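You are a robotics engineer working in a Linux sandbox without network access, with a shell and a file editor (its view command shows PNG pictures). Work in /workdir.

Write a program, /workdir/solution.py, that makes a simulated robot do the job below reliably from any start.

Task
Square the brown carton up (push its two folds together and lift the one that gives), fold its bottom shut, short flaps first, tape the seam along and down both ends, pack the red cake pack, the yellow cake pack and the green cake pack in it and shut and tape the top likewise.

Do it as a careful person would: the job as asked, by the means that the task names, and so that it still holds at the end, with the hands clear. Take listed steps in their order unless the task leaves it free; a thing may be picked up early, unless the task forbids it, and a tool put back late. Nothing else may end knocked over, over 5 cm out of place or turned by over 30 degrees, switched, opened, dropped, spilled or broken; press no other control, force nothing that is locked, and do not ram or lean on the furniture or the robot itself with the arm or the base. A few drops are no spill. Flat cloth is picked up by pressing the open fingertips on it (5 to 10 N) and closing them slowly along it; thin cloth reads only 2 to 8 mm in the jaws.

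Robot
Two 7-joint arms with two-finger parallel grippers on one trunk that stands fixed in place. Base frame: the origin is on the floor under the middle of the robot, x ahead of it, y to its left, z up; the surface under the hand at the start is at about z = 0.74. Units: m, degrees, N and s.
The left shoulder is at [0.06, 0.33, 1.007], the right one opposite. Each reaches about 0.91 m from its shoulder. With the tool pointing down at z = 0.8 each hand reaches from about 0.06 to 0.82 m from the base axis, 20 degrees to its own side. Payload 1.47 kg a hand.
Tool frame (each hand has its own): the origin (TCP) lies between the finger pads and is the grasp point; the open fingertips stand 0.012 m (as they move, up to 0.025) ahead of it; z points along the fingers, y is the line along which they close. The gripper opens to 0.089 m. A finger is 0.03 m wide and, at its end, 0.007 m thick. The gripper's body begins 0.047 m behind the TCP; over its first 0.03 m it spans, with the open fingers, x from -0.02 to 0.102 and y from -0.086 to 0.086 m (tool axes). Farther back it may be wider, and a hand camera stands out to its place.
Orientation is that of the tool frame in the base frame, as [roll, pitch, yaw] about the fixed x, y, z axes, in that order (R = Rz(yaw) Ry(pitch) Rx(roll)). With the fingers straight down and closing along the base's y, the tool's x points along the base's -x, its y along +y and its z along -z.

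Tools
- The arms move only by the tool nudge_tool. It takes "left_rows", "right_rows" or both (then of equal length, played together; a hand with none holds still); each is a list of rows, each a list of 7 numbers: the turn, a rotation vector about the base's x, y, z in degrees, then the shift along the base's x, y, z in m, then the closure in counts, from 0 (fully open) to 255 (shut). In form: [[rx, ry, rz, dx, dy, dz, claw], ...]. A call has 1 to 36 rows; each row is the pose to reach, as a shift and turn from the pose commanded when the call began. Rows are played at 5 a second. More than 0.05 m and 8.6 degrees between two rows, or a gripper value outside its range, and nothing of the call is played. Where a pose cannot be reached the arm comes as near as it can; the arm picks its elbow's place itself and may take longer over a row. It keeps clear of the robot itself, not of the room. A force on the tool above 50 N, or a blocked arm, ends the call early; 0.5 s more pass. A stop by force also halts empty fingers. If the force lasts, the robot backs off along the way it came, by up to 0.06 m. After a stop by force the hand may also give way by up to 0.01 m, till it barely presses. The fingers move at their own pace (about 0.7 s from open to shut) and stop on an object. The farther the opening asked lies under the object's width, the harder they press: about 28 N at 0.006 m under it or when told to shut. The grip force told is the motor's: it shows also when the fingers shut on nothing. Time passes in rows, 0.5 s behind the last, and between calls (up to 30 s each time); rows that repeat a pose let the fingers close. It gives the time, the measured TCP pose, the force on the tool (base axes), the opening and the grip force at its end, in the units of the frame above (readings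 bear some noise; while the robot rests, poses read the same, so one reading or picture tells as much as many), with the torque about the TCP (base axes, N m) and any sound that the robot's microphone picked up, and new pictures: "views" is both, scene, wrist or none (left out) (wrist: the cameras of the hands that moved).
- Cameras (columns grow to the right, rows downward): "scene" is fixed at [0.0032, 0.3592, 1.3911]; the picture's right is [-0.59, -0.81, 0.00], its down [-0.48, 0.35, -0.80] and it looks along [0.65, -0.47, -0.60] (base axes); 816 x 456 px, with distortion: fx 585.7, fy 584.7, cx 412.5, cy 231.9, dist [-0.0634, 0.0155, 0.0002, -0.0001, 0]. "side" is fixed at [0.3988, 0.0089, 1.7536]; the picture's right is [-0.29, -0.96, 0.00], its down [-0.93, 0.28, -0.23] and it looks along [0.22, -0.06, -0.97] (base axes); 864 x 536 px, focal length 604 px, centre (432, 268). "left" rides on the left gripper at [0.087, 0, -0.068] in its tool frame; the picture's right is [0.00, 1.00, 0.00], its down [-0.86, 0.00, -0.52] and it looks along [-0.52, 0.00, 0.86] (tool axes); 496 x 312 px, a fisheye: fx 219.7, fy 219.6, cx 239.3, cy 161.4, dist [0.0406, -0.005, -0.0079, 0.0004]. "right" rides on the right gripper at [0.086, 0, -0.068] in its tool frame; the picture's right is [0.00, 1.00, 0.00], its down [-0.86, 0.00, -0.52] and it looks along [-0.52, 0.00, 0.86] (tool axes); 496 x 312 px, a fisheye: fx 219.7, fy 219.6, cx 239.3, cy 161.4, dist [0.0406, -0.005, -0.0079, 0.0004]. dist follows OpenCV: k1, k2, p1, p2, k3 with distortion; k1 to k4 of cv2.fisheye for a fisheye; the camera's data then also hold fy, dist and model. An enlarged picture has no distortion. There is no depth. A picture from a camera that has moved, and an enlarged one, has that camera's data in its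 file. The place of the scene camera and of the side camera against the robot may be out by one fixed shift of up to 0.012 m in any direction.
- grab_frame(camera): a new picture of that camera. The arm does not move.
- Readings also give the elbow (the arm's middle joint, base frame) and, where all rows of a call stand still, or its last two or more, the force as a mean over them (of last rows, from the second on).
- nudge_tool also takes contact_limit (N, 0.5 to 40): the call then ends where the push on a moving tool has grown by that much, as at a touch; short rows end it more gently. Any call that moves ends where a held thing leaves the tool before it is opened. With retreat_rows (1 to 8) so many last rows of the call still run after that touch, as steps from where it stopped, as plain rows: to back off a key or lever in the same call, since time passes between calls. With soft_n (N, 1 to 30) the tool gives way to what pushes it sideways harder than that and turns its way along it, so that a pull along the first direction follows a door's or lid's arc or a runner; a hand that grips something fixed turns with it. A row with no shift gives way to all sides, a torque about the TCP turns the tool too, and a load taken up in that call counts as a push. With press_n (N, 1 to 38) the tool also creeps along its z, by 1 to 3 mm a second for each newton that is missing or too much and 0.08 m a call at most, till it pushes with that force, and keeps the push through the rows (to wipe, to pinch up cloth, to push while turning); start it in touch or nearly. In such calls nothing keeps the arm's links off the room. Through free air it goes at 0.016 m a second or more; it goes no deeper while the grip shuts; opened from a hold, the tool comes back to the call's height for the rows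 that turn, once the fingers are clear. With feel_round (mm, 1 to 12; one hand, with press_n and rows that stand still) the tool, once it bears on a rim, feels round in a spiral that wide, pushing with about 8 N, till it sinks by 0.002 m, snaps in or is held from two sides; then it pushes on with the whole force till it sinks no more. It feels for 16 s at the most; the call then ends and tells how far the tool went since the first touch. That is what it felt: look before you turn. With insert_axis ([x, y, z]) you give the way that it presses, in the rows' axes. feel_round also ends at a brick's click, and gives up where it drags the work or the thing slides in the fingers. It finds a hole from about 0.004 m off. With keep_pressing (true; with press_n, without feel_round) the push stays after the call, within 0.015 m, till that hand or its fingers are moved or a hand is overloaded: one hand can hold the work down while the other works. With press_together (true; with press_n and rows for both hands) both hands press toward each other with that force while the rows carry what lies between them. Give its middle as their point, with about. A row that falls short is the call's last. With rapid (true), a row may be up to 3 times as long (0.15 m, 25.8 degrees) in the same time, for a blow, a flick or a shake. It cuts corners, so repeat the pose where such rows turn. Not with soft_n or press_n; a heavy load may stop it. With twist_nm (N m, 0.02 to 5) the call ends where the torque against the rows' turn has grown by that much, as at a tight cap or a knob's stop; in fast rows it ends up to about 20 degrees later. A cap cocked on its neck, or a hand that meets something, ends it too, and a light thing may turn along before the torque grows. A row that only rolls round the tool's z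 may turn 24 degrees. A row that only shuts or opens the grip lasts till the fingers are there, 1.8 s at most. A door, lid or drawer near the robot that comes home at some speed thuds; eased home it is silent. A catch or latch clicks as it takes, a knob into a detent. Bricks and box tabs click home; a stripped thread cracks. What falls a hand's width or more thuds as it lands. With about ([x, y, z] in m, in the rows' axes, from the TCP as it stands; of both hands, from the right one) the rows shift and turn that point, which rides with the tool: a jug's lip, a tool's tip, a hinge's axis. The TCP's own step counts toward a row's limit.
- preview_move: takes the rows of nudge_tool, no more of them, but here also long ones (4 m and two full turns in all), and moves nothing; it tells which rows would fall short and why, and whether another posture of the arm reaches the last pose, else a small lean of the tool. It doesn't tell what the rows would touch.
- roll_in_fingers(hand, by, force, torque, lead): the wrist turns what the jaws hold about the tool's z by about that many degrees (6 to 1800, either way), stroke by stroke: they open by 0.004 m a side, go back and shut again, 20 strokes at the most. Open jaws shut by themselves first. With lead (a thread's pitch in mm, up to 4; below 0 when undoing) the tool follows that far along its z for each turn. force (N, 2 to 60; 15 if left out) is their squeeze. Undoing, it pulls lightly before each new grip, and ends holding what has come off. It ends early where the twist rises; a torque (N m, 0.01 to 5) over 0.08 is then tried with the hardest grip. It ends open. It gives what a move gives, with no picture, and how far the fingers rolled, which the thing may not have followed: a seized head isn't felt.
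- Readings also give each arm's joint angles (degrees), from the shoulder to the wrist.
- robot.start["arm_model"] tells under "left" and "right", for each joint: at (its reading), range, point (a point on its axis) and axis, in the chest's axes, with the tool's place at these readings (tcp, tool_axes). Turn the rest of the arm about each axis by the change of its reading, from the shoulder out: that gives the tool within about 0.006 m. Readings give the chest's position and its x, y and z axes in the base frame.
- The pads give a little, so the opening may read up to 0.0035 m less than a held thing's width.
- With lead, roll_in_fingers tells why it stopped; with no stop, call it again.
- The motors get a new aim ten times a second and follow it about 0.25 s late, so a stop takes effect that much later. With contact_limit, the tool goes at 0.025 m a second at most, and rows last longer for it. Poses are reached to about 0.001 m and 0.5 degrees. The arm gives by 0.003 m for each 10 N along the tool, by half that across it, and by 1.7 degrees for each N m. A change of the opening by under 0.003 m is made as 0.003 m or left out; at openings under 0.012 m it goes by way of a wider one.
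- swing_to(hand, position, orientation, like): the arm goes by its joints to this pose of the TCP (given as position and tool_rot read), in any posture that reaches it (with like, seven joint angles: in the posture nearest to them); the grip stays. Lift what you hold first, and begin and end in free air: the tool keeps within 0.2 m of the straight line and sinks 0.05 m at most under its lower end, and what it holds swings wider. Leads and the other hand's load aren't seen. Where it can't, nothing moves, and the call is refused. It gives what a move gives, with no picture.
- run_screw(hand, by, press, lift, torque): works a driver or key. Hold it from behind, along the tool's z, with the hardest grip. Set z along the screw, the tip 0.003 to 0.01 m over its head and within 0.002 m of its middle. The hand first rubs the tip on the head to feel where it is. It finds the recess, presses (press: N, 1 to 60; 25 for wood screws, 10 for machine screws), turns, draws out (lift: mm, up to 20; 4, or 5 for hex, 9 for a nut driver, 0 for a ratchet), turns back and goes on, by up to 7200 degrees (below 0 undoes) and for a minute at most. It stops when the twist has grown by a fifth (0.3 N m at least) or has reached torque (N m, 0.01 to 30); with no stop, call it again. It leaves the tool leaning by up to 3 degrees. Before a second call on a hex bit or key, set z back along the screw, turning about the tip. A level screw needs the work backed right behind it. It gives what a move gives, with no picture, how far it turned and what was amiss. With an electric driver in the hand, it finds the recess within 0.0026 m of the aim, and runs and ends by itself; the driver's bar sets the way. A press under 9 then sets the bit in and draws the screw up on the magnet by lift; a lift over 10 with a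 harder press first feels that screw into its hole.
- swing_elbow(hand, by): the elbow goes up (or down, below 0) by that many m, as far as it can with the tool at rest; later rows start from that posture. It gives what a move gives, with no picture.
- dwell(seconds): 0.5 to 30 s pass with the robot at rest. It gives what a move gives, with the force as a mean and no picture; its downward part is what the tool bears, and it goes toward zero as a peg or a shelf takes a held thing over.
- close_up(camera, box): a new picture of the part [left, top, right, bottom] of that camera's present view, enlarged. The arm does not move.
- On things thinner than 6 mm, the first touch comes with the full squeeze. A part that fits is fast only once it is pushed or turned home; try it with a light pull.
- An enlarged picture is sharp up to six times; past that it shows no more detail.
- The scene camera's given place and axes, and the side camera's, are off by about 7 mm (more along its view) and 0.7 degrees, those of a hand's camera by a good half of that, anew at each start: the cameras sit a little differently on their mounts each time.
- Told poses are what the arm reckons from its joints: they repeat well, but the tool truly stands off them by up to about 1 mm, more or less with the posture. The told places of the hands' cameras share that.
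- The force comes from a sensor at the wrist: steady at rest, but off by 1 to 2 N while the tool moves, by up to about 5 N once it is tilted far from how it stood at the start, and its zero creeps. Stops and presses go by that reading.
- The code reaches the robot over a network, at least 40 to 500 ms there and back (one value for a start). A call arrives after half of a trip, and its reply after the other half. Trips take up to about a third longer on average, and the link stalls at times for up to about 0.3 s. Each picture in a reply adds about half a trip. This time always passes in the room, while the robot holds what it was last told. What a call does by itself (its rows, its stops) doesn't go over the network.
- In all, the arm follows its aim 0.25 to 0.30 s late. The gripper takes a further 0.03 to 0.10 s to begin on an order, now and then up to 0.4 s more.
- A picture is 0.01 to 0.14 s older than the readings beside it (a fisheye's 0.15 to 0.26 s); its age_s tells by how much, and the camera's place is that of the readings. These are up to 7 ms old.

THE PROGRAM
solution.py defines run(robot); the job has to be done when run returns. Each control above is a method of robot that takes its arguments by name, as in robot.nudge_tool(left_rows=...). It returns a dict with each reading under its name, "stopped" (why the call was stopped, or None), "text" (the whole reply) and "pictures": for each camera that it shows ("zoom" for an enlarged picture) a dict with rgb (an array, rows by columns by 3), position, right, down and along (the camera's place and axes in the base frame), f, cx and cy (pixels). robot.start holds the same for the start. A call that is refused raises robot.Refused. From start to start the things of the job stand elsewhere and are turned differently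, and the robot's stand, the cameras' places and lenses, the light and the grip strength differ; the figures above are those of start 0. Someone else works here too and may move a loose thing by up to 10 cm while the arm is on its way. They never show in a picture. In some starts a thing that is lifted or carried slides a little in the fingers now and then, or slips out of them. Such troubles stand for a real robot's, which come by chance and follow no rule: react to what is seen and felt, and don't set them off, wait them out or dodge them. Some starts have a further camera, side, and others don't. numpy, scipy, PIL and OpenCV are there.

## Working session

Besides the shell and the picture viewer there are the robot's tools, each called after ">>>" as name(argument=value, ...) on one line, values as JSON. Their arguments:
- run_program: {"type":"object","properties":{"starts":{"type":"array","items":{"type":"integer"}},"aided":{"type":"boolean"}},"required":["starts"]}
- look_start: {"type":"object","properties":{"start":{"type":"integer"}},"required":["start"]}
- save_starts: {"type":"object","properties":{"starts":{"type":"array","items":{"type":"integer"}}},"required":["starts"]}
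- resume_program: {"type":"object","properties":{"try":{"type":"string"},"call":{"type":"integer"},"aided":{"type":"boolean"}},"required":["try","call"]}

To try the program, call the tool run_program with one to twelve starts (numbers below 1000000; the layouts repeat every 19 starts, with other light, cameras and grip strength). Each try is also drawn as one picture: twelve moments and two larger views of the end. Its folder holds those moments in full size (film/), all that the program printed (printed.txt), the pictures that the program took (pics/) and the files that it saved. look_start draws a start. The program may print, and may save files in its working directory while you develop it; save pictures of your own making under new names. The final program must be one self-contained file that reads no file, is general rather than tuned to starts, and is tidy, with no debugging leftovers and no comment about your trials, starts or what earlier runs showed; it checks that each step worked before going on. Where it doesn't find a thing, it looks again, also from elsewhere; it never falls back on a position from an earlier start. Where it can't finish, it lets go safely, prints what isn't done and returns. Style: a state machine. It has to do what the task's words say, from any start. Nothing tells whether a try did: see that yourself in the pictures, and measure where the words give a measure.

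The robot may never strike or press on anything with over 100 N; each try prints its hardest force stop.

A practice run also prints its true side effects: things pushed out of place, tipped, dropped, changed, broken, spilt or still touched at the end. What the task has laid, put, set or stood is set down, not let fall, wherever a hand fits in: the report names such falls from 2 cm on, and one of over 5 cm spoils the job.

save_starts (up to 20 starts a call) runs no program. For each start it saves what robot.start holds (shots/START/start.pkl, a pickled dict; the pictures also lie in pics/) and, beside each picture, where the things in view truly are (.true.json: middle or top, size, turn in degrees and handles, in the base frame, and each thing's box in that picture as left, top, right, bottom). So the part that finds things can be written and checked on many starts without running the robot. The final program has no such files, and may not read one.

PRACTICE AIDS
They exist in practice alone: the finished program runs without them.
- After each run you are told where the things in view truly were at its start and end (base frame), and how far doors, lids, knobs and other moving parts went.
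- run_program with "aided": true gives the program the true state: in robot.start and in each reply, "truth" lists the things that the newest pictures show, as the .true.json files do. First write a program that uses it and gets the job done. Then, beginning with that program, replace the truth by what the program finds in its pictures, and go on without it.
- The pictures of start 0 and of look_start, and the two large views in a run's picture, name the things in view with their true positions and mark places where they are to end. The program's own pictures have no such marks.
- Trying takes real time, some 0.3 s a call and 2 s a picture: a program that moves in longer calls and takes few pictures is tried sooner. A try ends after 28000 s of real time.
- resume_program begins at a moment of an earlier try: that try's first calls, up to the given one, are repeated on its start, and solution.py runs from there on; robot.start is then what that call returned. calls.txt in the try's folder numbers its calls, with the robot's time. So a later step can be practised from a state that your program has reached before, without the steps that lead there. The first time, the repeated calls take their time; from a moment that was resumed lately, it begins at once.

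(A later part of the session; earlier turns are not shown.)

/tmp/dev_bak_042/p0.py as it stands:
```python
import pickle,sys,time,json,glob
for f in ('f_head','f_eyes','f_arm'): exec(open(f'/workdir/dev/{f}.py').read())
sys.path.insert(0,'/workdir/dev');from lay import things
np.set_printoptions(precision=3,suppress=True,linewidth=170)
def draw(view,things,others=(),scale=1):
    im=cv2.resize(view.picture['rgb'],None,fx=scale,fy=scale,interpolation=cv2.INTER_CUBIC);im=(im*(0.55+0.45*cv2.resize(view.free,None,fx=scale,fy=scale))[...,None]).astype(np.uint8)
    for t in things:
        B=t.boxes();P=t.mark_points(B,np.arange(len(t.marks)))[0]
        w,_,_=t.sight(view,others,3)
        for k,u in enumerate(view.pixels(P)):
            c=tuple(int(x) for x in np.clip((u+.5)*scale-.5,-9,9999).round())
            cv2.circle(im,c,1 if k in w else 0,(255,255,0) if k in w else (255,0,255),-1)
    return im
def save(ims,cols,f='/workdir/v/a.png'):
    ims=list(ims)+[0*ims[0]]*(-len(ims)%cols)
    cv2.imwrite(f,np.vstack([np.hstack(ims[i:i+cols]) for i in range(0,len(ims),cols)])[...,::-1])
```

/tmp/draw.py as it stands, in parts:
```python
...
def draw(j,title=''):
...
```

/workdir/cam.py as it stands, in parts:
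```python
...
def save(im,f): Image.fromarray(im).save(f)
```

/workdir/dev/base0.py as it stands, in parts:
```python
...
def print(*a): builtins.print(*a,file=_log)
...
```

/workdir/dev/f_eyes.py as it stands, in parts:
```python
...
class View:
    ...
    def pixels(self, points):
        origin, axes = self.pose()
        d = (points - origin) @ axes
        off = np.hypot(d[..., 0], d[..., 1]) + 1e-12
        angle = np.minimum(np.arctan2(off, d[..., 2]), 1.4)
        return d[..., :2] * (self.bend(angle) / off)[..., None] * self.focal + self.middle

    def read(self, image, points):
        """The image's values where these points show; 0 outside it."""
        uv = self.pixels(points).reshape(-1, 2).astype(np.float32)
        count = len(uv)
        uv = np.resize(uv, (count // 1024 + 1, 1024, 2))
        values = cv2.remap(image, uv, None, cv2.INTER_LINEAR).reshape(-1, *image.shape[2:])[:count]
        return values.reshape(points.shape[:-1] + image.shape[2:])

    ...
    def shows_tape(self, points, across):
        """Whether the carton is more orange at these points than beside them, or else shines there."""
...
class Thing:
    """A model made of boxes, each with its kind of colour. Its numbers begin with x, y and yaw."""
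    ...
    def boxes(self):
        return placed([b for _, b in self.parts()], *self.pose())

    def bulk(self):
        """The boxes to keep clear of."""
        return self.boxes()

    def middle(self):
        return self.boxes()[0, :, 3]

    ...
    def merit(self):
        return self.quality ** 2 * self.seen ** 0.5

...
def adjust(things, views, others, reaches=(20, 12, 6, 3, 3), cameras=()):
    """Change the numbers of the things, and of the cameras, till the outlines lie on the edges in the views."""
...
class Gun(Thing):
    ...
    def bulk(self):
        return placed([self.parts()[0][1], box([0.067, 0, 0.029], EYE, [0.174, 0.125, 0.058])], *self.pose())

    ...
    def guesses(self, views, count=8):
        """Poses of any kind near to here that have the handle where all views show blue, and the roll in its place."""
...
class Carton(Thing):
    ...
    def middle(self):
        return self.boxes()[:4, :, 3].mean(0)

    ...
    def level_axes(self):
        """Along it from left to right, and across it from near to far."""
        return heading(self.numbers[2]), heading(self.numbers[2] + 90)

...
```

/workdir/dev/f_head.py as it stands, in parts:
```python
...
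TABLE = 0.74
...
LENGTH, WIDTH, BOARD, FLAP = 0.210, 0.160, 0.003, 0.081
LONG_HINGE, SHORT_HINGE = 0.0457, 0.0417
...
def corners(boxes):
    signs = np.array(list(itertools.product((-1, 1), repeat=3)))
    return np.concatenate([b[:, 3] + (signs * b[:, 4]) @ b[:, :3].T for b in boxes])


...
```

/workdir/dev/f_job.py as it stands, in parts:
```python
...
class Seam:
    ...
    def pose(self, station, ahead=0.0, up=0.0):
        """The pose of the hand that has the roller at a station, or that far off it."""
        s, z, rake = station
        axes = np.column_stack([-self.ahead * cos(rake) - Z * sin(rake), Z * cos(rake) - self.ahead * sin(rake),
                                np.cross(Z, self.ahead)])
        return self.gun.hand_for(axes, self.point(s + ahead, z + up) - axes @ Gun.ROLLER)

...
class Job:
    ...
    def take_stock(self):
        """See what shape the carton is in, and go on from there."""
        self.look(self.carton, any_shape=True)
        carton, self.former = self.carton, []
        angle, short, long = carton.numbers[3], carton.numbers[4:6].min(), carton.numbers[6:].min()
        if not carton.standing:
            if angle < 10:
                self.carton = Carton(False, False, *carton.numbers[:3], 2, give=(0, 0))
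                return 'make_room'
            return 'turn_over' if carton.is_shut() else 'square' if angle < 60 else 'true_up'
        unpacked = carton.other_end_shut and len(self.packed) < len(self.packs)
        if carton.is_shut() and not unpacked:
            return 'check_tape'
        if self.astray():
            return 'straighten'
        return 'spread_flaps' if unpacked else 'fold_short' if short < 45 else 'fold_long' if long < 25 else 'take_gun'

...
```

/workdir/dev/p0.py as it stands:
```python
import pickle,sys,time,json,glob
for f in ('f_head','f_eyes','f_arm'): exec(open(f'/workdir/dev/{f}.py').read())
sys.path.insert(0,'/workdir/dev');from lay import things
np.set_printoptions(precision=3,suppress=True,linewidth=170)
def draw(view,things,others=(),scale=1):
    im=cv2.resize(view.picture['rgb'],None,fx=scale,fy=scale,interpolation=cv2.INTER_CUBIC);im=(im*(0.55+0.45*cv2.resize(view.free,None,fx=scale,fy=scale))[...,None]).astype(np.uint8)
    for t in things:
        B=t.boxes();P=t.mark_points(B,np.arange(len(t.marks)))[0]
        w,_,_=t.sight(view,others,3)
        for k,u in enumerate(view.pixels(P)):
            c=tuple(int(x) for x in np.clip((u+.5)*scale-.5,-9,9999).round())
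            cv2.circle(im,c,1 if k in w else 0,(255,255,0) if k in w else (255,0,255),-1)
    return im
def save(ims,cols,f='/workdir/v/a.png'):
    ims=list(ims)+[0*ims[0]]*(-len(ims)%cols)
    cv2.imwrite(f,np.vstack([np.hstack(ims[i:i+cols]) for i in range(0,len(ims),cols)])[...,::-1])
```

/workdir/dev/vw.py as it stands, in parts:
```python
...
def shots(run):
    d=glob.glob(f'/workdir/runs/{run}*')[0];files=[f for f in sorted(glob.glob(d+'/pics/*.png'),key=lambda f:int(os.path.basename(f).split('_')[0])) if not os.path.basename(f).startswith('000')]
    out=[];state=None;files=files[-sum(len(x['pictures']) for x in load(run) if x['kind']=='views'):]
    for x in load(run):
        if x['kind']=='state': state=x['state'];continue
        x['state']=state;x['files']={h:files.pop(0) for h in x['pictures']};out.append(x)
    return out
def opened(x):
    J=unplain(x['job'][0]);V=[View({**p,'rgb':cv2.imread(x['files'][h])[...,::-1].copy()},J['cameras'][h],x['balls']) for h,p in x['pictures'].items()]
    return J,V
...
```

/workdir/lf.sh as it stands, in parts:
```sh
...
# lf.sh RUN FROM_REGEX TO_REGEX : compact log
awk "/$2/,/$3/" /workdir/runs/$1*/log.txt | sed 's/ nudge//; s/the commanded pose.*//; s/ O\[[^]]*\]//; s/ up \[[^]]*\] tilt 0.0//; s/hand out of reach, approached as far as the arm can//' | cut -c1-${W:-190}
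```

```bash
cd /workdir; cat dev/g2.py; cat dev/vw.py; sed -n 1,202p dev/f_eyes.py | sed -n '1,60p;150,202p'
```

```text
exec(open('/workdir/dev/vw.py').read())
ims=[]
for run in ('048_start4','048_start5'):
    S=[x for x in shots(run) if x['state']=='recover']
    for part in (S[:3],S[3:5]):
        V=[opened(x)[1][0] for x in part];J=opened(part[0])[0];t=time.time()
        G=J['gun'].guesses(V);t1=time.time()-t;print(run,J['gun'].numbers)
        for g in G:
            a=g.numbers.copy();adjust([g],V,J['carton'].bulk());print('  ',a,'->',g.numbers,'q%.2f/%d m%.1f'%(g.quality,g.seen,g.merit()))
        print(t1,time.time()-t);g=max(G,key=Thing.merit)
        if len(V)==3:
          for v in V:
            u=(v.pixels(g.pose()[1])*3).astype(int);im=np.pad(draw(v,[g],J['carton'].bulk(),3),((250,250),(250,250),(0,0)));ims.append(im[u[1]+10:u[1]+490,u[0]+10:u[0]+490])
save(ims,3)
"""offline access to the views of a run: V(run) -> list of dicts with .views (View objects), job state"""
import pickle,sys,time,json,glob,os
for f in ('f_head','f_eyes','f_arm','f_hands','f_job'): exec(compile(open(f'/workdir/dev/{f}.py').read(),f,'exec'))
_d=open('/workdir/dev/f_dbg.py').read();exec(_d[_d.index('def plain'):_d.index('class Spy')]);exec(_d[_d.index('def tell'):_d.index('def snapshot')])
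sys.path.insert(0,'/workdir');from go import load
np.set_printoptions(precision=3,suppress=True,linewidth=170)
_p=open('/workdir/dev/p0.py').read();exec(_p[_p.index('def draw'):])
def shots(run):
    d=glob.glob(f'/workdir/runs/{run}*')[0];files=[f for f in sorted(glob.glob(d+'/pics/*.png'),key=lambda f:int(os.path.basename(f).split('_')[0])) if not os.path.basename(f).startswith('000')]
    out=[];state=None;files=files[-sum(len(x['pictures']) for x in load(run) if x['kind']=='views'):]
    for x in load(run):
        if x['kind']=='state': state=x['state'];continue
        x['state']=state;x['files']={h:files.pop(0) for h in x['pictures']};out.append(x)
    return out
def opened(x):
    J=unplain(x['job'][0]);V=[View({**p,'rgb':cv2.imread(x['files'][h])[...,::-1].copy()},J['cameras'][h],x['balls']) for h,p in x['pictures'].items()]
    return J,V
def at(run,n): return opened([x for x in shots(run) if n in x['n'].values()][0])
# ---------------------------------------------------------------------------------------------- eyes

class Camera:
    """What is learnt about a hand's camera: how it sits on its mount, and how it shows the table's colour."""
    spread = np.array([0.007] * 3 + [0.004] * 3)

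    def __init__(self):
        self.numbers = np.zeros(6)
        self.table_tint = np.array([-0.32, -0.13])


class View:
    """A fisheye picture, its colours sorted into kinds, and the part of it that the robot does not hide."""

    def __init__(self, picture, camera, balls):
        self.camera, self.picture = camera, picture
        self.told_axes = np.column_stack([picture['right'], picture['down'], picture['along']])
        self.focal = np.array([picture['f'], picture['fy']])
        self.middle = np.array([picture['cx'], picture['cy']])
        self.rgb = picture['rgb'].astype(np.float32)
        self.free = self.unhidden(balls)
        self.kinds = self.sort_colours()

    def pose(self):
        twist, shift = np.split(self.camera.numbers, 2)
        return self.picture['position'] + self.told_axes @ shift, self.told_axes @ Rotation.from_rotvec(twist).as_matrix()

    def bend(self, angle):
        return angle * np.polyval([*self.picture['dist'][::-1], 1], angle * angle)

    def pixels(self, points):
        origin, axes = self.pose()
        d = (points - origin) @ axes
        off = np.hypot(d[..., 0], d[..., 1]) + 1e-12
        angle = np.minimum(np.arctan2(off, d[..., 2]), 1.4)
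        return d[..., :2] * (self.bend(angle) / off)[..., None] * self.focal + self.middle

    def read(self, image, points):
        """The image's values where these points show; 0 outside it."""
        uv = self.pixels(points).reshape(-1, 2).astype(np.float32)
        count = len(uv)
        uv = np.resize(uv, (count // 1024 + 1, 1024, 2))
        values = cv2.remap(image, uv, None, cv2.INTER_LINEAR).reshape(-1, *image.shape[2:])[:count]
        return values.reshape(points.shape[:-1] + image.shape[2:])

    def unhidden(self, balls):
        rows, columns = self.rgb.shape[:2]
        grid = (np.stack(np.meshgrid(np.arange(0.5, columns, 2), np.arange(0.5, rows, 2)), -1) - self.middle) / self.focal
        off = np.linalg.norm(grid, axis=-1, keepdims=True) + 1e-9
        angles = np.linspace(0, 1.4, 100)
        angle = np.interp(off, self.bend(angles), angles)
        origin, axes = self.pose()
        rays = np.concatenate([grid / off * np.sin(angle), np.cos(angle)], -1) @ axes.T
        free = angle[..., 0] < 1.06
        for *centre, radius in balls:
            to = centre - origin
            if to @ to > (radius + 0.012) ** 2:
                free &= rays @ to < np.sqrt(to @ to - (radius + 0.006) ** 2)
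        free = cv2.resize(free.astype(np.float32), (columns, rows), interpolation=cv2.INTER_NEAREST)
        free[:2] = free[-2:] = free[:, :2] = free[:, -2:] = 0
        x, y = np.mgrid[-cells:cells + 1, -cells:cells + 1] * self.CELL
        scores = np.zeros((len(thing.yaws), *on_table.shape), np.float32)
        for score, yaw in zip(scores, thing.yaws):
            u, v = x * cos(yaw) + y * sin(yaw), y * cos(yaw) - x * sin(yaw)
            for kind, height, (u0, u1, v0, v1), weight in thing.pattern():
                patch = (u0 < u) & (u < u1) & (v0 < v) & (v < v1)
                score += weight * cv2.filter2D(self.map(kind, height), -1, patch / patch.sum())
        scores *= on_table
        found = []
        for _ in range(count):
            k, i, j = np.unravel_index(scores.argmax(), scores.shape)
            found.append((scores[k, i, j], [self.XS[i], self.YS[j], thing.yaws[k]]))
            scores[np.abs(wrap(thing.yaws - thing.yaws[k], thing.period)) < 25, max(i - 5, 0):i + 6, max(j - 5, 0):j + 6] = 0
        return [place for score, place in found if score > 0.7 * found[0][0]]


class Thing:
    """A model made of boxes, each with its kind of colour. Its numbers begin with x, y and yaw."""
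    name, spread, tolerance = 'thing', np.array([0.05, 0.05, 20]), 0.007
    yaws, period, least_seen, least_quality = np.arange(-180, 0, 6), 180, 25, 0.55

    def __init__(self, *numbers):
        self.numbers = np.array(numbers, float)
        self.quality = self.seen = 0
        self.kinds = np.array([kind for kind, _ in self.parts()])
        self.marks = np.array([[i, axis, *np.insert(signs, axis, (2 * k + 1) / count - 1)]
                               for i, (kind, b) in enumerate(self.parts()) if kind
                               for axis, count in enumerate(np.rint(b[:, 4] / 0.006).astype(int))
                               for signs in itertools.product((-1.0, 1.0), repeat=2) for k in range(count)])

    def parts(self):
        """Kinds and boxes, in its own frame. The boxes of a kind make one outline, in the colour that is its first word.

        A box without a kind only hides what is behind it."""
        raise NotImplementedError

    def pattern(self):
        """What it shows from above: kinds of colour, heights, rectangles in its own frame, and weights."""
        raise NotImplementedError

    def pose(self):
        return turn(Z, self.numbers[2]), np.array([*self.numbers[:2], TABLE])

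    def boxes(self):
        return placed([b for _, b in self.parts()], *self.pose())

    def bulk(self):
        """The boxes to keep clear of."""
        return self.boxes()

    def middle(self):
        return self.boxes()[0, :, 3]
```

```bash
cd /workdir; cat > dev/g4.py <<'EOF'
exec(open('/workdir/dev/vw.py').read())
ims=[]
for run in sys.argv[1:]:
    S=[x for x in shots(run) if x['state']=='find_gun']
    for k in range(0,min(len(S),9),3):
        part=S[k:k+3]
        V=[opened(x)[1][0] for x in part];J=opened(part[0])[0];t=time.time()
        others=[*J['carton'].bulk(),*J['leaflet'].bulk()]
        G=J['gun'].guesses(V);print(run,[x['n'] for x in part],J['gun'].numbers,[(t['centre'],t['yaw'],t.get('tilt')) for x in part for n,t in x['truth'].items() if 'gun' in n][:1])
        for g in G:
            a=g.numbers.copy();adjust([g],V,others);print('  ',a.round(2),'->',g.numbers.round(3),'q%.2f/%d m%.1f low %.3f'%(g.quality,g.seen,g.merit(),corners(g.boxes())[:, 2].min() - TABLE))
        if not G: continue
        g=max(G,key=Thing.merit)
        for v in V:
            u=(v.pixels(g.pose()[1])*3).astype(int);im=np.pad(draw(v,[g],others,3),((250,250),(250,250),(0,0)));ims.append(im[u[1]+50:u[1]+450,u[0]+20:u[0]+480])
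save(ims,3)
EOF
export OMP_NUM_THREADS=1; python3 dev/g4.py 057_start52
```

```text
057_start52 [{'right': 674}, {'right': 677}, {'right': 681}] [ 0.708 -0.406 94.382  0.     0.     0.   ] [([0.812, -0.318, 0.814], 150.0, 90)]
   [  0.81  -0.3  142.13  23.68  45.     0.06] -> [  0.819  -0.299 128.734  31.377  38.59    0.046] q0.55/217 m4.4 low -0.057
   [  0.8   -0.31 155.56   9.4  225.     0.07] -> [  0.826  -0.292 144.671  17.929 225.292   0.04 ] q0.55/203 m4.3 low -0.004
   [  0.84  -0.29 151.39   9.07 225.     0.04] -> [  0.833  -0.29  137.34   21.904 223.346   0.038] q0.54/190 m4.1 low -0.007
   [ 0.84 -0.27 71.57 40.14  0.    0.03] -> [  0.828  -0.284 108.565  40.986  33.76    0.03 ] q0.45/200 m2.8 low -0.085
   [  0.76  -0.35 163.3   -0.   225.     0.1 ] -> [  0.824  -0.293 145.742  17.156 223.704   0.043] q0.61/181 m5.1 low 0.000
   [  0.84  -0.28 146.31  20.29  45.     0.02] -> [  0.825  -0.293 124.302  33.442  37.932   0.041] q0.55/232 m4.6 low -0.065
   [  0.81  -0.33 165.96  13.63 180.     0.06] -> [  0.829  -0.286 141.57   18.235 217.03    0.041] q0.52/165 m3.5 low 0.001
   [  0.84  -0.29 125.54  30.17   0.     0.03] -> [  0.818  -0.3   126.715  32.385  34.452   0.047] q0.56/228 m4.8 low -0.056
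057_start52 [{'right': 703}, {'right': 707}, {'right': 714}] [  0.824  -0.293 145.742  17.156 223.704   0.042] [([0.761, -0.33, 0.827], 145.0, 90)]
   [  0.75  -0.31 140.19  45.69 225.     0.07] -> [  0.759  -0.313 145.476  45.825 217.239   0.064] q0.46/192 m3.0 low -0.022
   [  0.73  -0.33 140.19  49.05  45.     0.07] -> [  0.759  -0.316 124.031  56.252  25.508   0.061] q0.37/277 m2.3 low -0.067
   [  0.75  -0.33 158.2   59.11  90.     0.05] -> [  0.763  -0.333 145.515  69.872  92.002   0.051] q0.47/231 m3.3 low -0.086
   [  0.75  -0.32 146.31  44.15 270.     0.06] -> [  0.759  -0.328 145.705  47.547 271.247   0.055] q0.74/268 m9.0 low -0.016
   [  0.74  -0.32 153.43  50.02 135.     0.06] -> [  0.762  -0.334 150.648  69.707  99.799   0.051] q0.50/221 m3.8 low -0.087
   [  0.76  -0.32 161.57  57.69 180.     0.05] -> [  0.761  -0.334 167.241  62.208 166.505   0.052] q0.32/243 m1.6 low -0.073
   [  0.73  -0.3  139.4   40.95  90.     0.09] -> [  0.746  -0.309 141.192  51.227 101.296   0.075] q0.41/260 m2.7 low -0.058
   [  0.75  -0.31 123.69  44.15 315.     0.07] -> [  0.756  -0.328 137.892  47.174 297.552   0.058] q0.36/327 m2.4 low -0.022
057_start52 [{'right': 725}, {'right': 729}, {'right': 732}] [  0.759  -0.328 145.705  47.547 271.247   0.071] [([0.804, -0.213, 0.769], -148.0, 0)]
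   [  0.75  -0.3  -99.46 -52.75 225.     0.09] -> [  0.77   -0.224 -77.315 -60.912 235.067   0.035] q0.26/145 m0.8 low -0.071
   [   0.8    -0.23 -141.34  -13.18  315.      0.04] -> [   0.801   -0.214 -149.169   -0.335  355.451   -0.   ] q0.72/322 m9.3 low -0.002
   [  0.8   -0.22  30.96  27.23 315.     0.02] -> [  0.765  -0.262  30.859  39.795 338.369   0.035] q0.59/135 m4.1 low -0.048
   [   0.71   -0.3  -153.43  -28.22  315.      0.06] -> [   0.733   -0.285 -149.687  -20.038  336.957    0.008] q0.17/240 m0.5 low -0.025
   [   0.83   -0.19 -147.99   -0.      0.     -0.01] -> [   0.801   -0.215 -149.064    0.325   -1.486    0.   ] q0.77/333 m10.7 low -0.001
   [  0.69  -0.27 180.   -29.05   0.     0.08] -> [  0.682  -0.25  177.934 -25.614   0.424   0.063] q0.22/259 m0.8 low 0.014
   [   0.79   -0.22 -138.37  -13.99  270.      0.02] -> [   0.812   -0.201 -143.507   -6.03   278.866   -0.012] q0.49/183 m3.3 low -0.046
   [   0.7    -0.29 -135.    -26.8   225.      0.06] -> [   0.738   -0.265 -145.834  -43.752  237.376    0.051] q0.08/117 m0.1 low -0.028
```

View /workdir/v/a.png

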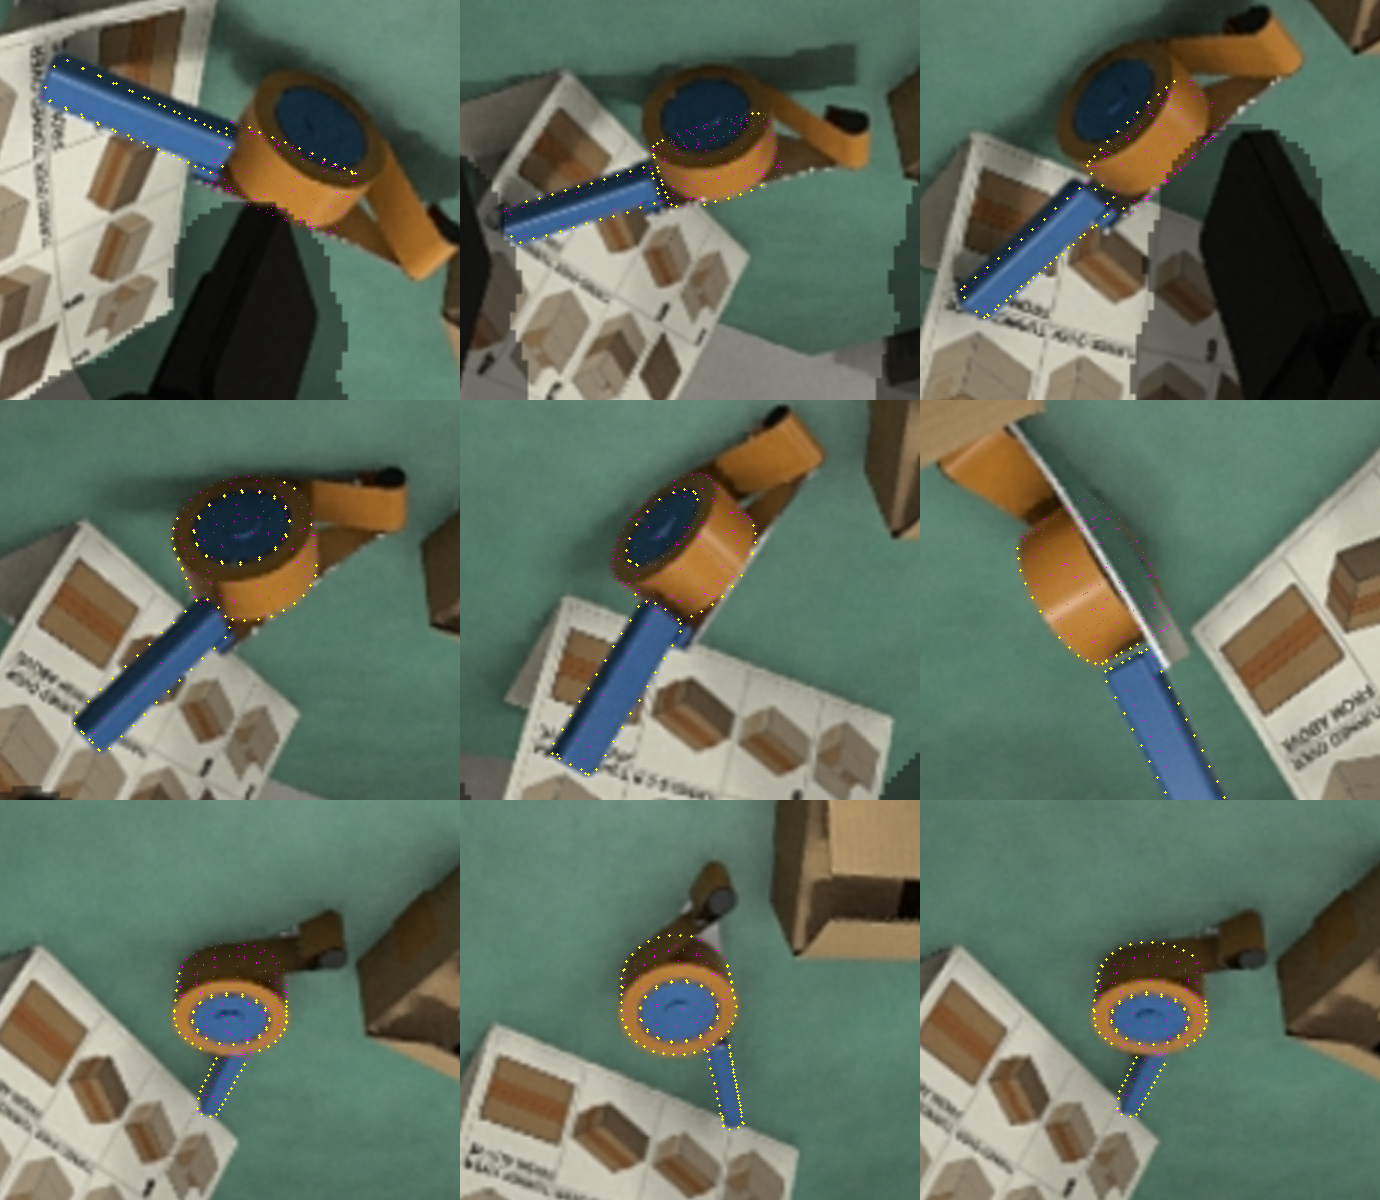

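```bash
cd /workdir; for s in 54 47 44; do echo "--- $s"; awk '/^== tape/{n++} n==2' runs/057_start$s/log.txt | awk '/^== tape/,/^== return_gun/' | grep -E " R\[|feel" | sed 's/ nudge//; s/ t=[0-9]*//' | cut -c1-110 | head -24; done
```

```text
--- 54
   feel [-0.001  0.001  0.537  0.001] q0.90/79
   feel [-0.002  0.005 -1.621  0.002] q0.70/79
      [645] R[ 0.569 -0.269  1.001] F[ 0.9 -0.3 -5.2] w0.0221 g28 
      [646] R[ 0.567 -0.264  1.002] F[ 1.3 -1.6 -5.3] w0.0221 g28 
      [647] R[ 0.567 -0.261  1.001] F[ 1.9 -3.2 -4.9] w0.0221 g28 
      [648] R[ 0.565 -0.257  1.001] F[ 2.9 -5.1 -4.7] w0.0221 g28 heard=rip
      [649] R[ 0.565 -0.255  1.002] F[ 3.  -5.8 -4.8] w0.0221 g28 
      [650] R[ 0.564 -0.255  1.047] F[ 2.7 -5.8 -5.4] w0.0224 g28 heard=snap, rip
      [651] R[ 0.564 -0.254  1.048] F[ 2.5 -6.3 -4.7] w0.0224 g28 
      [652] R[ 0.562 -0.248  1.071] F[ 1.  -0.3 -5.2] w0.0221 g28 
      [653] R[ 0.563 -0.249  1.069] F[ 1.  -0.1 -5.1] w0.0221 g28 
      [654] R[ 0.562 -0.249  1.067] F[ 1.  -0.2 -5. ] w0.0221 g28 
      [655] R[ 0.563 -0.249  1.065] F[ 0.8 -0.2 -5.2] w0.0221 g28 
      [656] R[ 0.562 -0.248  1.063] F[ 0.8 -0.1 -5.1] w0.0221 g28 
      [657] R[ 0.562 -0.248  1.063] F[ 0.8 -0.6 -0.8] w0.0221 g27 heard=rip
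      [658] R[ 0.563 -0.249  1.063] F[ 0.6 -0.8  2.1] w0.0221 g28 
      [659] R[ 0.542 -0.19   1.064] F[ 1.2 -0.8  2.2] w0.0221 g28 heard=rip
      [660] R[ 0.522 -0.13   1.062] F[ 0.9 -1.4  2.8] w0.0221 g28 heard=rip, rip
      [673] R[ 0.522 -0.129  1.062] F[ 0.6  0.3 -1.5] w0.0221 g28 
      [674] R[ 0.521 -0.129  1.062] F[0.5 0.5 1.3] w0.0221 g28 
      [675] R[ 0.496 -0.053  1.052] F[ 0.7 -1.3  2.2] w0.0221 g28 heard=rip, rip
      [676] R[0.469 0.03  1.033] F[ 1.  -0.7  1.9] w0.0221 g28 heard=rip, rip
      [677] R[0.444 0.1   1.011] F[ 0.4 -0.8  1.4] w0.0221 g28 heard=rip
      [678] R[0.437 0.122 0.999] F[ 0.7  0.  -5.4] w0.0221 g28 
--- 47
   feel [-0.005  0.003 -0.74   0.002] q0.82/79
   feel [-0.004  0.004 -1.374  0.003] q0.71/80
      [650] R[ 0.564 -0.274  1.003] F[-0.8 -0.7 -3.9] w0.0220 g28 
      [651] R[ 0.563 -0.27   1.003] F[-0.7 -1.3 -3.9] w0.0220 g28 
      [652] R[ 0.561 -0.265  1.004] F[ 0.4 -3.8 -3.6] w0.0220 g28 
      [653] R[ 0.56  -0.262  1.004] F[ 1.  -5.3 -4. ] w0.0220 g28 heard=rip
      [654] R[ 0.56  -0.26   1.003] F[ 1.3 -5.9 -3.6] w0.0220 g28 
      [655] R[ 0.559 -0.259  1.003] F[ 1.2 -6.4 -3.2] w0.0220 g28 
      [656] R[ 0.559 -0.259  1.051] F[ 0.6 -6.  -2.7] w0.0223 g28 heard=snap, rip
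      [657] R[ 0.559 -0.257  1.051] F[ 1.3 -6.8 -2.5] w0.0223 g28 
      [658] R[ 0.557 -0.253  1.073] F[-0.9 -0.8 -3.5] w0.0220 g27 
      [659] R[ 0.557 -0.253  1.07 ] F[-1.  -0.6 -4.2] w0.0220 g27 
      [660] R[ 0.557 -0.253  1.068] F[-1.  -1.  -3.8] w0.0220 g28 
      [661] R[ 0.557 -0.253  1.067] F[-0.6 -0.6 -3.7] w0.0220 g28 
      [662] R[ 0.557 -0.253  1.064] F[-0.7 -0.5 -3.6] w0.0220 g28 
      [663] R[ 0.557 -0.254  1.064] F[-0.4 -0.9  0.5] w0.0220 g28 heard=rip
      [664] R[ 0.557 -0.253  1.064] F[-0.6 -1.5  3.4] w0.0220 g28 
      [665] R[ 0.537 -0.195  1.066] F[-0.6 -1.7  2.7] w0.0220 g29 heard=rip
      [666] R[ 0.516 -0.133  1.063] F[-0.7 -0.8  4.4] w0.0220 g28 heard=rip
      [679] R[ 0.515 -0.132  1.063] F[-0.9 -0.2  1.3] w0.0220 g28 
      [680] R[ 0.515 -0.132  1.063] F[-0.8  0.3  2.6] w0.0220 g28 
      [681] R[ 0.489 -0.057  1.053] F[-0.2 -1.3  3.7] w0.0220 g28 heard=rip, rip
      [682] R[0.46  0.027 1.034] F[-0.3 -1.2  3.5] w0.0220 g28 heard=rip, rip
      [683] R[0.437 0.097 1.012] F[-1.  -1.3  2.3] w0.0220 g28 heard=rip
--- 44
   feel [-0.003  0.001  0.489  0.002] q0.86/86
   feel [-0.003  0.001 -0.103  0.003] q0.67/87
      [624] R[ 0.571 -0.284  1.002] F[ 0.   0.4 -4.2] w0.0221 g28 
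      [625] R[ 0.57  -0.278  1.002] F[ 0.1  0.1 -4.8] w0.0221 g28 
      [626] R[ 0.569 -0.273  1.003] F[ 0.7 -2.2 -4.4] w0.0221 g28 
      [627] R[ 0.568 -0.271  1.002] F[ 1.7 -3.1 -5. ] w0.0221 g28 heard=rip
      [628] R[ 0.567 -0.267  1.002] F[ 2.  -4.8 -4.4] w0.0221 g28 
      [629] R[ 0.567 -0.265  1.002] F[ 1.9 -5.5 -4.4] w0.0224 g28 
      [630] R[ 0.566 -0.265  1.048] F[ 1.7 -5.2 -5.2] w0.0224 g28 heard=snap, rip
      [631] R[ 0.566 -0.264  1.048] F[ 1.8 -6.1 -4.8] w0.0224 g28 
      [632] R[ 0.565 -0.262  1.072] F[ 0.2  0.4 -5.1] w0.0221 g28 
      [633] R[ 0.565 -0.262  1.07 ] F[ 0.3  0.8 -4.7] w0.0221 g28 
      [634] R[ 0.565 -0.262  1.068] F[-0.1  0.5 -4.6] w0.0221 g28 
      [635] R[ 0.565 -0.262  1.066] F[ 0.1  0.7 -4.6] w0.0221 g27 
      [636] R[ 0.566 -0.262  1.064] F[ 0.1  0.4 -4.4] w0.0221 g28 
      [637] R[ 0.566 -0.262  1.064] F[ 0.1  0.6 -0.8] w0.0221 g28 
      [638] R[ 0.566 -0.262  1.064] F[0.5 0.1 2.8] w0.0221 g27 heard=rip
      [639] R[ 0.549 -0.202  1.066] F[0.2 0.  2.6] w0.0221 g28 heard=rip
      [640] R[ 0.532 -0.14   1.063] F[ 0.5 -0.1  2.8] w0.0221 g28 heard=rip
      [653] R[ 0.531 -0.139  1.063] F[ 0.2  0.9 -1.3] w0.0221 g28 
      [654] R[ 0.531 -0.14   1.063] F[0.2 1.5 2.1] w0.0221 g28 
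      [655] R[ 0.511 -0.062  1.053] F[0.1 0.1 3. ] w0.0221 g28 heard=rip, rip
      [656] R[0.487 0.023 1.034] F[0.6 0.1 2.1] w0.0221 g28 heard=rip
      [657] R[0.468 0.095 1.012] F[0.7 1.  2.7] w0.0221 g28 heard=rip, rip
```

```bash
cd /workdir; grep -n "def shows_tape" -A16 dev/f_eyes.py; cat > dev/g5.py <<'EOF'
exec(open('/workdir/dev/vw.py').read())
ims=[]
for run in sys.argv[1:]:
    for x in [x for x in shots(run) if x['state']=='check_tape'][1:]:
        J,V=opened(x);c=J['carton'];adjust([c],V,[]);along,across=c.level_axes();top=c.middle()+(LONG_HINGE+BOARD/2)*Z
        v=V[1];P=top+(LENGTH/2+BOARD)*along-np.array([[0],[0.016],[0.028],[0.04],[.094]])*Z
        im=cv2.resize(v.rgb.astype(np.uint8),None,fx=4,fy=4,interpolation=cv2.INTER_CUBIC);U=((v.pixels(P)+.5)*4).astype(int)
        for u in U: cv2.circle(im,tuple(u.tolist()),1,(0,255,255),-1)
        u=U[2];im=np.pad(im,((300,300),(300,300),(0,0)))[u[1]+150:u[1]+450,u[0]+130:u[0]+470].copy()
        cv2.putText(im,run[-2:]+' '+str(v.shows_tape(P[1:4],across).astype(int)),(5,20),0,.6,(255,255,0),2);ims.append(im)
save(ims,4)
EOF
python3 dev/g5.py 057_start54 057_start47 057_start46 057_start44
```

```text
91:    def shows_tape(self, points, across):
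92-        """Whether the carton is more orange at these points than beside them, or else shines there."""
93-        def colour(offset):
94-            spots = points[:, None] + offset * np.array([-1.25, -1, -0.75, 0.75, 1, 1.25])[:, None] * across
95-            return np.log(np.median(self.read(self.rgb, spots), axis=1) + 8)
96-
97-        red, _, blue = (colour(0.012) - colour(0.046)).T
98-        return (red - blue > 0.15) | (blue > 0.17)
99-
100-    def grain(self, sights):
101-        """The size of a pixel at the ends of these lines of sight, but no finer than the models are."""
102-        return np.maximum(np.linalg.norm(sights, axis=1) / self.focal[0], 0.0012)
103-
104-    def edges(self, kind, points, outward, reach):
105-        """How far outward from each point that kind of colour ends, whether it does, and whether it could show."""
106-        steps = np.arange(-reach - 4, reach + 5)
107-        pixel = self.grain(points - self.pose()[0])
```

View /workdir/v/a.png

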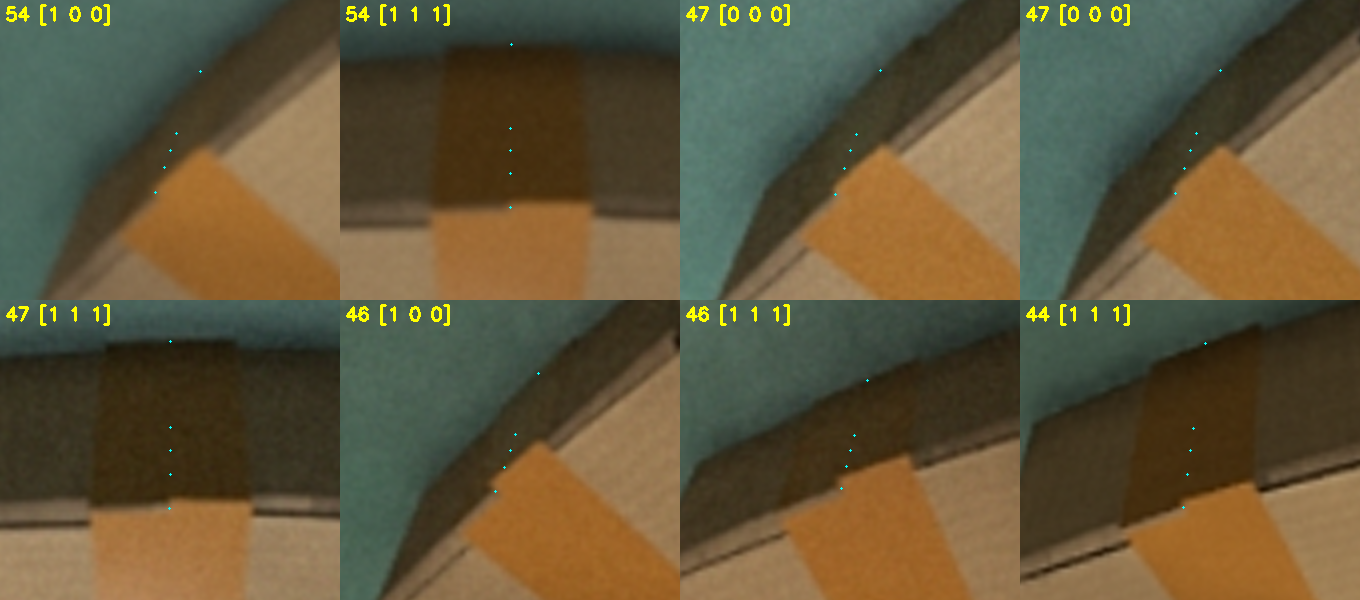

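```bash
cd /workdir; awk '/^== true_up/,/^== turn_over/' runs/057_start51/log.txt | grep -E "^==|fit|true \[|moved|plan" | sed 's/ up \[[^]]*\] tilt 0.0//; s/C\[[^]]*\] //; s/ red\[.*//; s/ yellow\[.*//' | cut -c1-130 | head -50
```

```text
== true_up call 121 t=196 cpu=32
   true [130, 131] O[ 0.559 -0.141] yaw -90.1 up [-0. -0.  1.] tilt 0.2 th 86.0 
   fit
   fit green[   0.802    0.067 -142.22 ] q0.75/43
   fit Gun[ 0.672 -0.56 ][4.221 0.    0.    0.   ] q0.75/95
   fit Carton[ 0.558 -0.142][-89.8  86.    0.6  -0.4   0.8  -0.9] q0.89/295
    plan left (0, 33) [1.5 1.5 1.5 1.5] [-109.  -34.  129.   87.   62.   66.   94.]
   true [135] O[ 0.559 -0.141] yaw -90.1 up [-0. -0.  1.] tilt 0.2 th 86.0 
   fit Carton[ 0.558 -0.124][-89.8  77.8   0.8  -0.4   0.2  -0.9] q0.90/67
true_up: the carton has moved
== recover call 135 t=218 cpu=37
== take_stock call 135 t=218 cpu=37
   true [140, 141] O[ 0.559 -0.141] yaw -90.1 up [-0. -0.  1.] tilt 0.2 th 86.0 
   fit
   fit green[   0.803    0.068 -141.943] q0.71/43
   fit Gun[ 0.672 -0.558][4.093 0.    0.    0.   ] q0.75/94
   fit Carton[ 0.558 -0.142][-89.7  85.9   0.6  -0.4   0.7  -0.6] q0.87/299
== true_up call 141 t=226 cpu=47
   true [145, 146] O[ 0.559 -0.141] yaw -90.1 up [-0. -0.  1.] tilt 0.2 th 86.0 
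   fit
   fit green[   0.802    0.068 -141.639] q0.65/41
   fit Gun[ 0.673 -0.562][1.167 0.    0.    0.   ] q0.72/88
   fit Carton[ 0.559 -0.142][-89.8  86.    0.9  -0.3   1.1  -1.2] q0.89/293
    plan left (0, 33) [1.5 1.5 1.5 1.5] [-106.  -36.  125.   87.   65.   67.   93.]
   true [150] O[ 0.559 -0.141] yaw -90.1 up [-0. -0.  1.] tilt 0.2 th 86.0 
   fit Carton[ 0.559 -0.125][-89.9  78.3   0.7  -0.3   0.5  -1.2] q0.93/64
true_up: the carton has moved
== recover call 150 t=247 cpu=52
== take_stock call 150 t=247 cpu=52
   true [155, 156] O[ 0.559 -0.141] yaw -90.1 up [-0. -0.  1.] tilt 0.2 th 86.0 
   fit
   fit green[   0.801    0.069 -140.316] q0.79/43
   fit Gun[ 0.672 -0.558][5.168 0.    0.    0.   ] q0.73/93
   fit Carton[ 0.559 -0.142][-89.7  85.8   0.7  -0.    1.   -0.9] q0.89/281
== true_up call 156 t=255 cpu=61
   true [160, 161] O[ 0.559 -0.141] yaw -90.1 up [-0. -0.  1.] tilt 0.2 th 86.0 
   fit
   fit green[   0.803    0.068 -142.033] q0.67/41
   fit Gun[ 0.673 -0.561][2.592 0.    0.    0.   ] q0.74/88
   fit Carton[ 0.559 -0.142][-89.6  86.    1.1  -0.1   1.4  -1.3] q0.90/275
    plan left (0, 33) [1.5 1.5 1.5 1.5] [-114.  -31.  138.   88.   57.   62.   96.]
   true [165] O[ 0.559 -0.141] yaw -90.1 up [-0. -0.  1.] tilt 0.2 th 86.0 
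   fit Carton[ 0.559 -0.127][-89.9  78.9   1.1  -0.1   0.7  -1.3] q0.89/65
true_up: the carton has moved
== recover call 165 t=276 cpu=66
== take_stock call 165 t=276 cpu=66
   true [170, 171] O[ 0.559 -0.141] yaw -90.1 up [-0. -0.  1.] tilt 0.2 th 86.0 
   fit
   fit green[   0.803    0.068 -142.054] q0.62/43
   fit Gun[ 0.674 -0.564][-0.508  0.     0.     0.   ] q0.73/85
```

```bash
cd /workdir; grep -B16 -A22 "^pack: the yellow pack does not" runs/057_start43/log.txt | sed 's/ nudge//; s/ O\[[^]]*\]//; s/ up \[[^]]*\] tilt 0.0//; s/the commanded pose.*//; s/ [bflr][bt]=[-0-9]*//g' | cut -c1-200; echo; grep -B9 -A3 "^pack: the fingers do not" runs/057_start47/log.txt | sed 's/ nudge//; s/ O\[[^]]*\]//; s/ up \[[^]]*\] tilt 0.0//; s/the commanded pose.*//; s/ [bflr][bt]=[-0-9]*//g' | cut -c1-200
```

```text
   fit yellow[   0.488    0.194 -110.936] q0.89/40
      [533] t=925 L[0.488 0.329 1.02 ] F[ 0.2  0.2 -0.6] w0.0802 g0 
      [534] swing left [-123.   18.  120.  119.    4.   71.   87.] -> [-112.   -6.  135.  130.  -10.   46.  100.] 1.5s gaps 0.072 0.262 GOT [-107.   -7.  130.  130.   -9.   46.   99.]
   true [536] C[ 0.503 -0.132  0.787] yaw -68.4 th 88.7 red[0.529, -0.205, 0.766]23 yellow[0.488, 0.196, 0.759]-111 green[0.647, 0.263, 0.759]25
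   fit yellow[ 0.487  0.194 69.181] q0.82/34
      [537] t=930 L[0.484 0.183 0.815] F[0.5 0.2 0. ] w0.0802 g0 
      [538] t=933 L[0.484 0.182 0.775] F[ 0.2  0.2 -0.5] w0.0802 g0 
      [539] t=934 L[0.483 0.182 0.775] F[-0.6  0.3  0.9] w0.0547 g10 
      [540] t=936 L[0.484 0.182 0.825] F[ 0.1 -0.4 -2.8] w0.0543 g10 
      [541] swing right [ 125.   14. -121.  107.   20.   80.   90.] -> [ 110.   20. -134.  122.   15.   73.  105.] 1.7s gaps 0.130 0.272 GOT [ 103.   23. -129.  122.   19.   74.  102.]
   true [545, 546] C[ 0.503 -0.132  0.787] yaw -68.4 th 88.7 red[0.529, -0.205, 0.766]23 yellow[0.497, -0.116, 0.959]-159/3 green[0.647, 0.263, 0.759]25
   fit Carton[ 0.5   -0.131][-68.3  88.6   0.4  -1.4 -23.4 -23.3] q0.90/205
   true [548] C[ 0.503 -0.132  0.787] yaw -68.4 th 88.7 red[0.529, -0.205, 0.766]23 yellow[0.497, -0.116, 0.959]-159/3 green[0.647, 0.263, 0.759]25
   feel [ 0.002 -0.005 -6.505  0.001] q0.64/20
      [549] t=946 L[ 0.485 -0.122  0.977] F[ 0.   0.2 -2.3] w0.0543 g10 
      [550] t=955 L[ 0.485 -0.121  0.79 ] F[ 0.3  0.1 -1.9] w0.0543 g9 stopped=stopped in row 34 (left hand): the force on the tool changed by as much as was asked; 
pack: the yellow pack does not come to rest on the floor
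== recover call 550 t=955 cpu=145
      [551] t=960 L[ 0.484 -0.121  1.02 ] F[ 0.2  0.  -2.4] w0.0543 g10 
   true [555] C[ 0.502 -0.132  0.787] yaw -68.5 th 88.7 red[0.529, -0.205, 0.766]23 yellow[0.488, 0.194, 0.793]-111/1 green[0.647, 0.263, 0.759]25 blue[0.467, -0.516, 0.769]16
   feel [ 0.001  0.007 -5.721  0.   ] q0.77/17
      [556] t=971 L[0.485 0.183 0.796] F[ 0.3  0.2 -2.3] w0.0543 g9 
      [557] t=973 L[0.485 0.183 0.781] F[ 0.4  0.3 -2.5] w0.0543 g9 stopped=stopped in row 6 (left hand): the force on the tool changed by as much as was asked; 
      [558] t=975 L[0.484 0.184 0.781] F[ 0.1  0.  -0.5] w0.0813 g0 
      [559] t=977 L[0.485 0.184 0.881] F[-0.1 -0.1 -0.4] w0.0813 g0 
== take_stock call 559 t=977 cpu=150
      [561] t=980 L[ 0.502 -0.001  1.049] F[ 0.2  0.  -0.2] w0.0889 g0 
      [562] swing right [ 103.   23. -129.  122.   19.   74.  102.] -> [ 117.   16. -117.  107.   24.   81.   85.] 1.4s gaps 0.130 0.157 GOT [ 112.   19. -114.  107.   28.   82.   83.]
   true [564, 565] C[ 0.503 -0.132  0.787] yaw -68.4 th 88.7 red[0.529, -0.205, 0.766]23 yellow[0.489, 0.195, 0.759]-111 green[0.647, 0.263, 0.759]25
   fit Carton[ 0.501 -0.133][-68.3  88.4   0.6  -1.1 -23.5 -23.4] q0.81/356
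== spread_flaps call 565 t=982 cpu=158
   true [567, 568] C[ 0.503 -0.132  0.787] yaw -68.4 th 88.7 red[0.529, -0.205, 0.766]23 yellow[0.489, 0.195, 0.759]-111 green[0.647, 0.263, 0.759]25
   fit Carton[ 0.501 -0.133][-68.3  88.4   0.7  -1.1 -23.5 -23.3] q0.82/356
== check_packs call 568 t=992 cpu=161
      [569] swing right [ 112.   19. -114.  107.   28.   82.   83.] -> [ 112.   20. -112.  106.   26.   83.   85.] 4.8s gaps 0.144 0.144 GOT [ 109.   22. -111.  106.   29.   84.   83.]
      [570] swing left [-81. -22.  99.  99.  43.  75.  99.] -> [-100.  -28.  122.   77.   30.   84.  114.] 1.4s gaps 0.125 0.064 GOT [-97. -30. 117.  77.  33.  86. 113.]
   true [572, 573] C[ 0.503 -0.132  0.787] yaw -68.4 th 88.7 red[0.529, -0.205, 0.766]23 yellow[0.489, 0.195, 0.759]-111 green[0.647, 0.263, 0.759]25
   fit Gun[ 0.468 -0.519][13.39  0.    0.    0.  ] q0.76/86
   fit Carton[ 0.501 -0.133][-68.4  88.7   0.7  -0.2 -24.2 -23.7] q0.82/333

   true [441] C[ 0.522 -0.13   0.787] yaw -70.6 up [-0.  1. -0.] tilt 0.1 th 88.3 red[0.55, -0.201, 0.766]-159 yellow[0.597, 0.147, 0.759]83 green[0.678, 0.295, 0.759]162
   fit Carton[ 0.521 -0.127][-71.   88.3   0.4  -1.5 -28.7 -16.4] q0.90/148
   fit green[   0.677    0.294 -198.208] q0.70/28
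   fit yellow[  0.596   0.146 -97.525] q0.91/53
      [442] t=717 L[0.596 0.233 1.039] F[0.2 0.  0.4] w0.0796 g0 
   true [446] C[ 0.522 -0.13   0.787] yaw -70.6 up [-0.  1. -0.] tilt 0.1 th 88.3 red[0.55, -0.201, 0.766]-159 yellow[0.597, 0.147, 0.759]83 green[0.678, 0.295, 0.759]162
   fit yellow[ 0.597  0.146 82.74 ] q0.82/34
      [447] t=723 L[0.596 0.146 0.815] F[ 0.3 -0.3  0.6] w0.0796 g0 
      [448] t=725 L[0.597 0.146 0.796] F[-0.2  0.5  2.6] w0.0799 g0 stopped=stopped in row 6 (left hand): the force on the tool changed by as much as was asked; 
pack: the fingers do not go down round the yellow pack
== recover call 448 t=725 cpu=105
      [449] t=729 L[0.595 0.142 0.991] F[ 0.3 -0.4  0.3] w0.0796 g0 
== take_stock call 449 t=729 cpu=105
```

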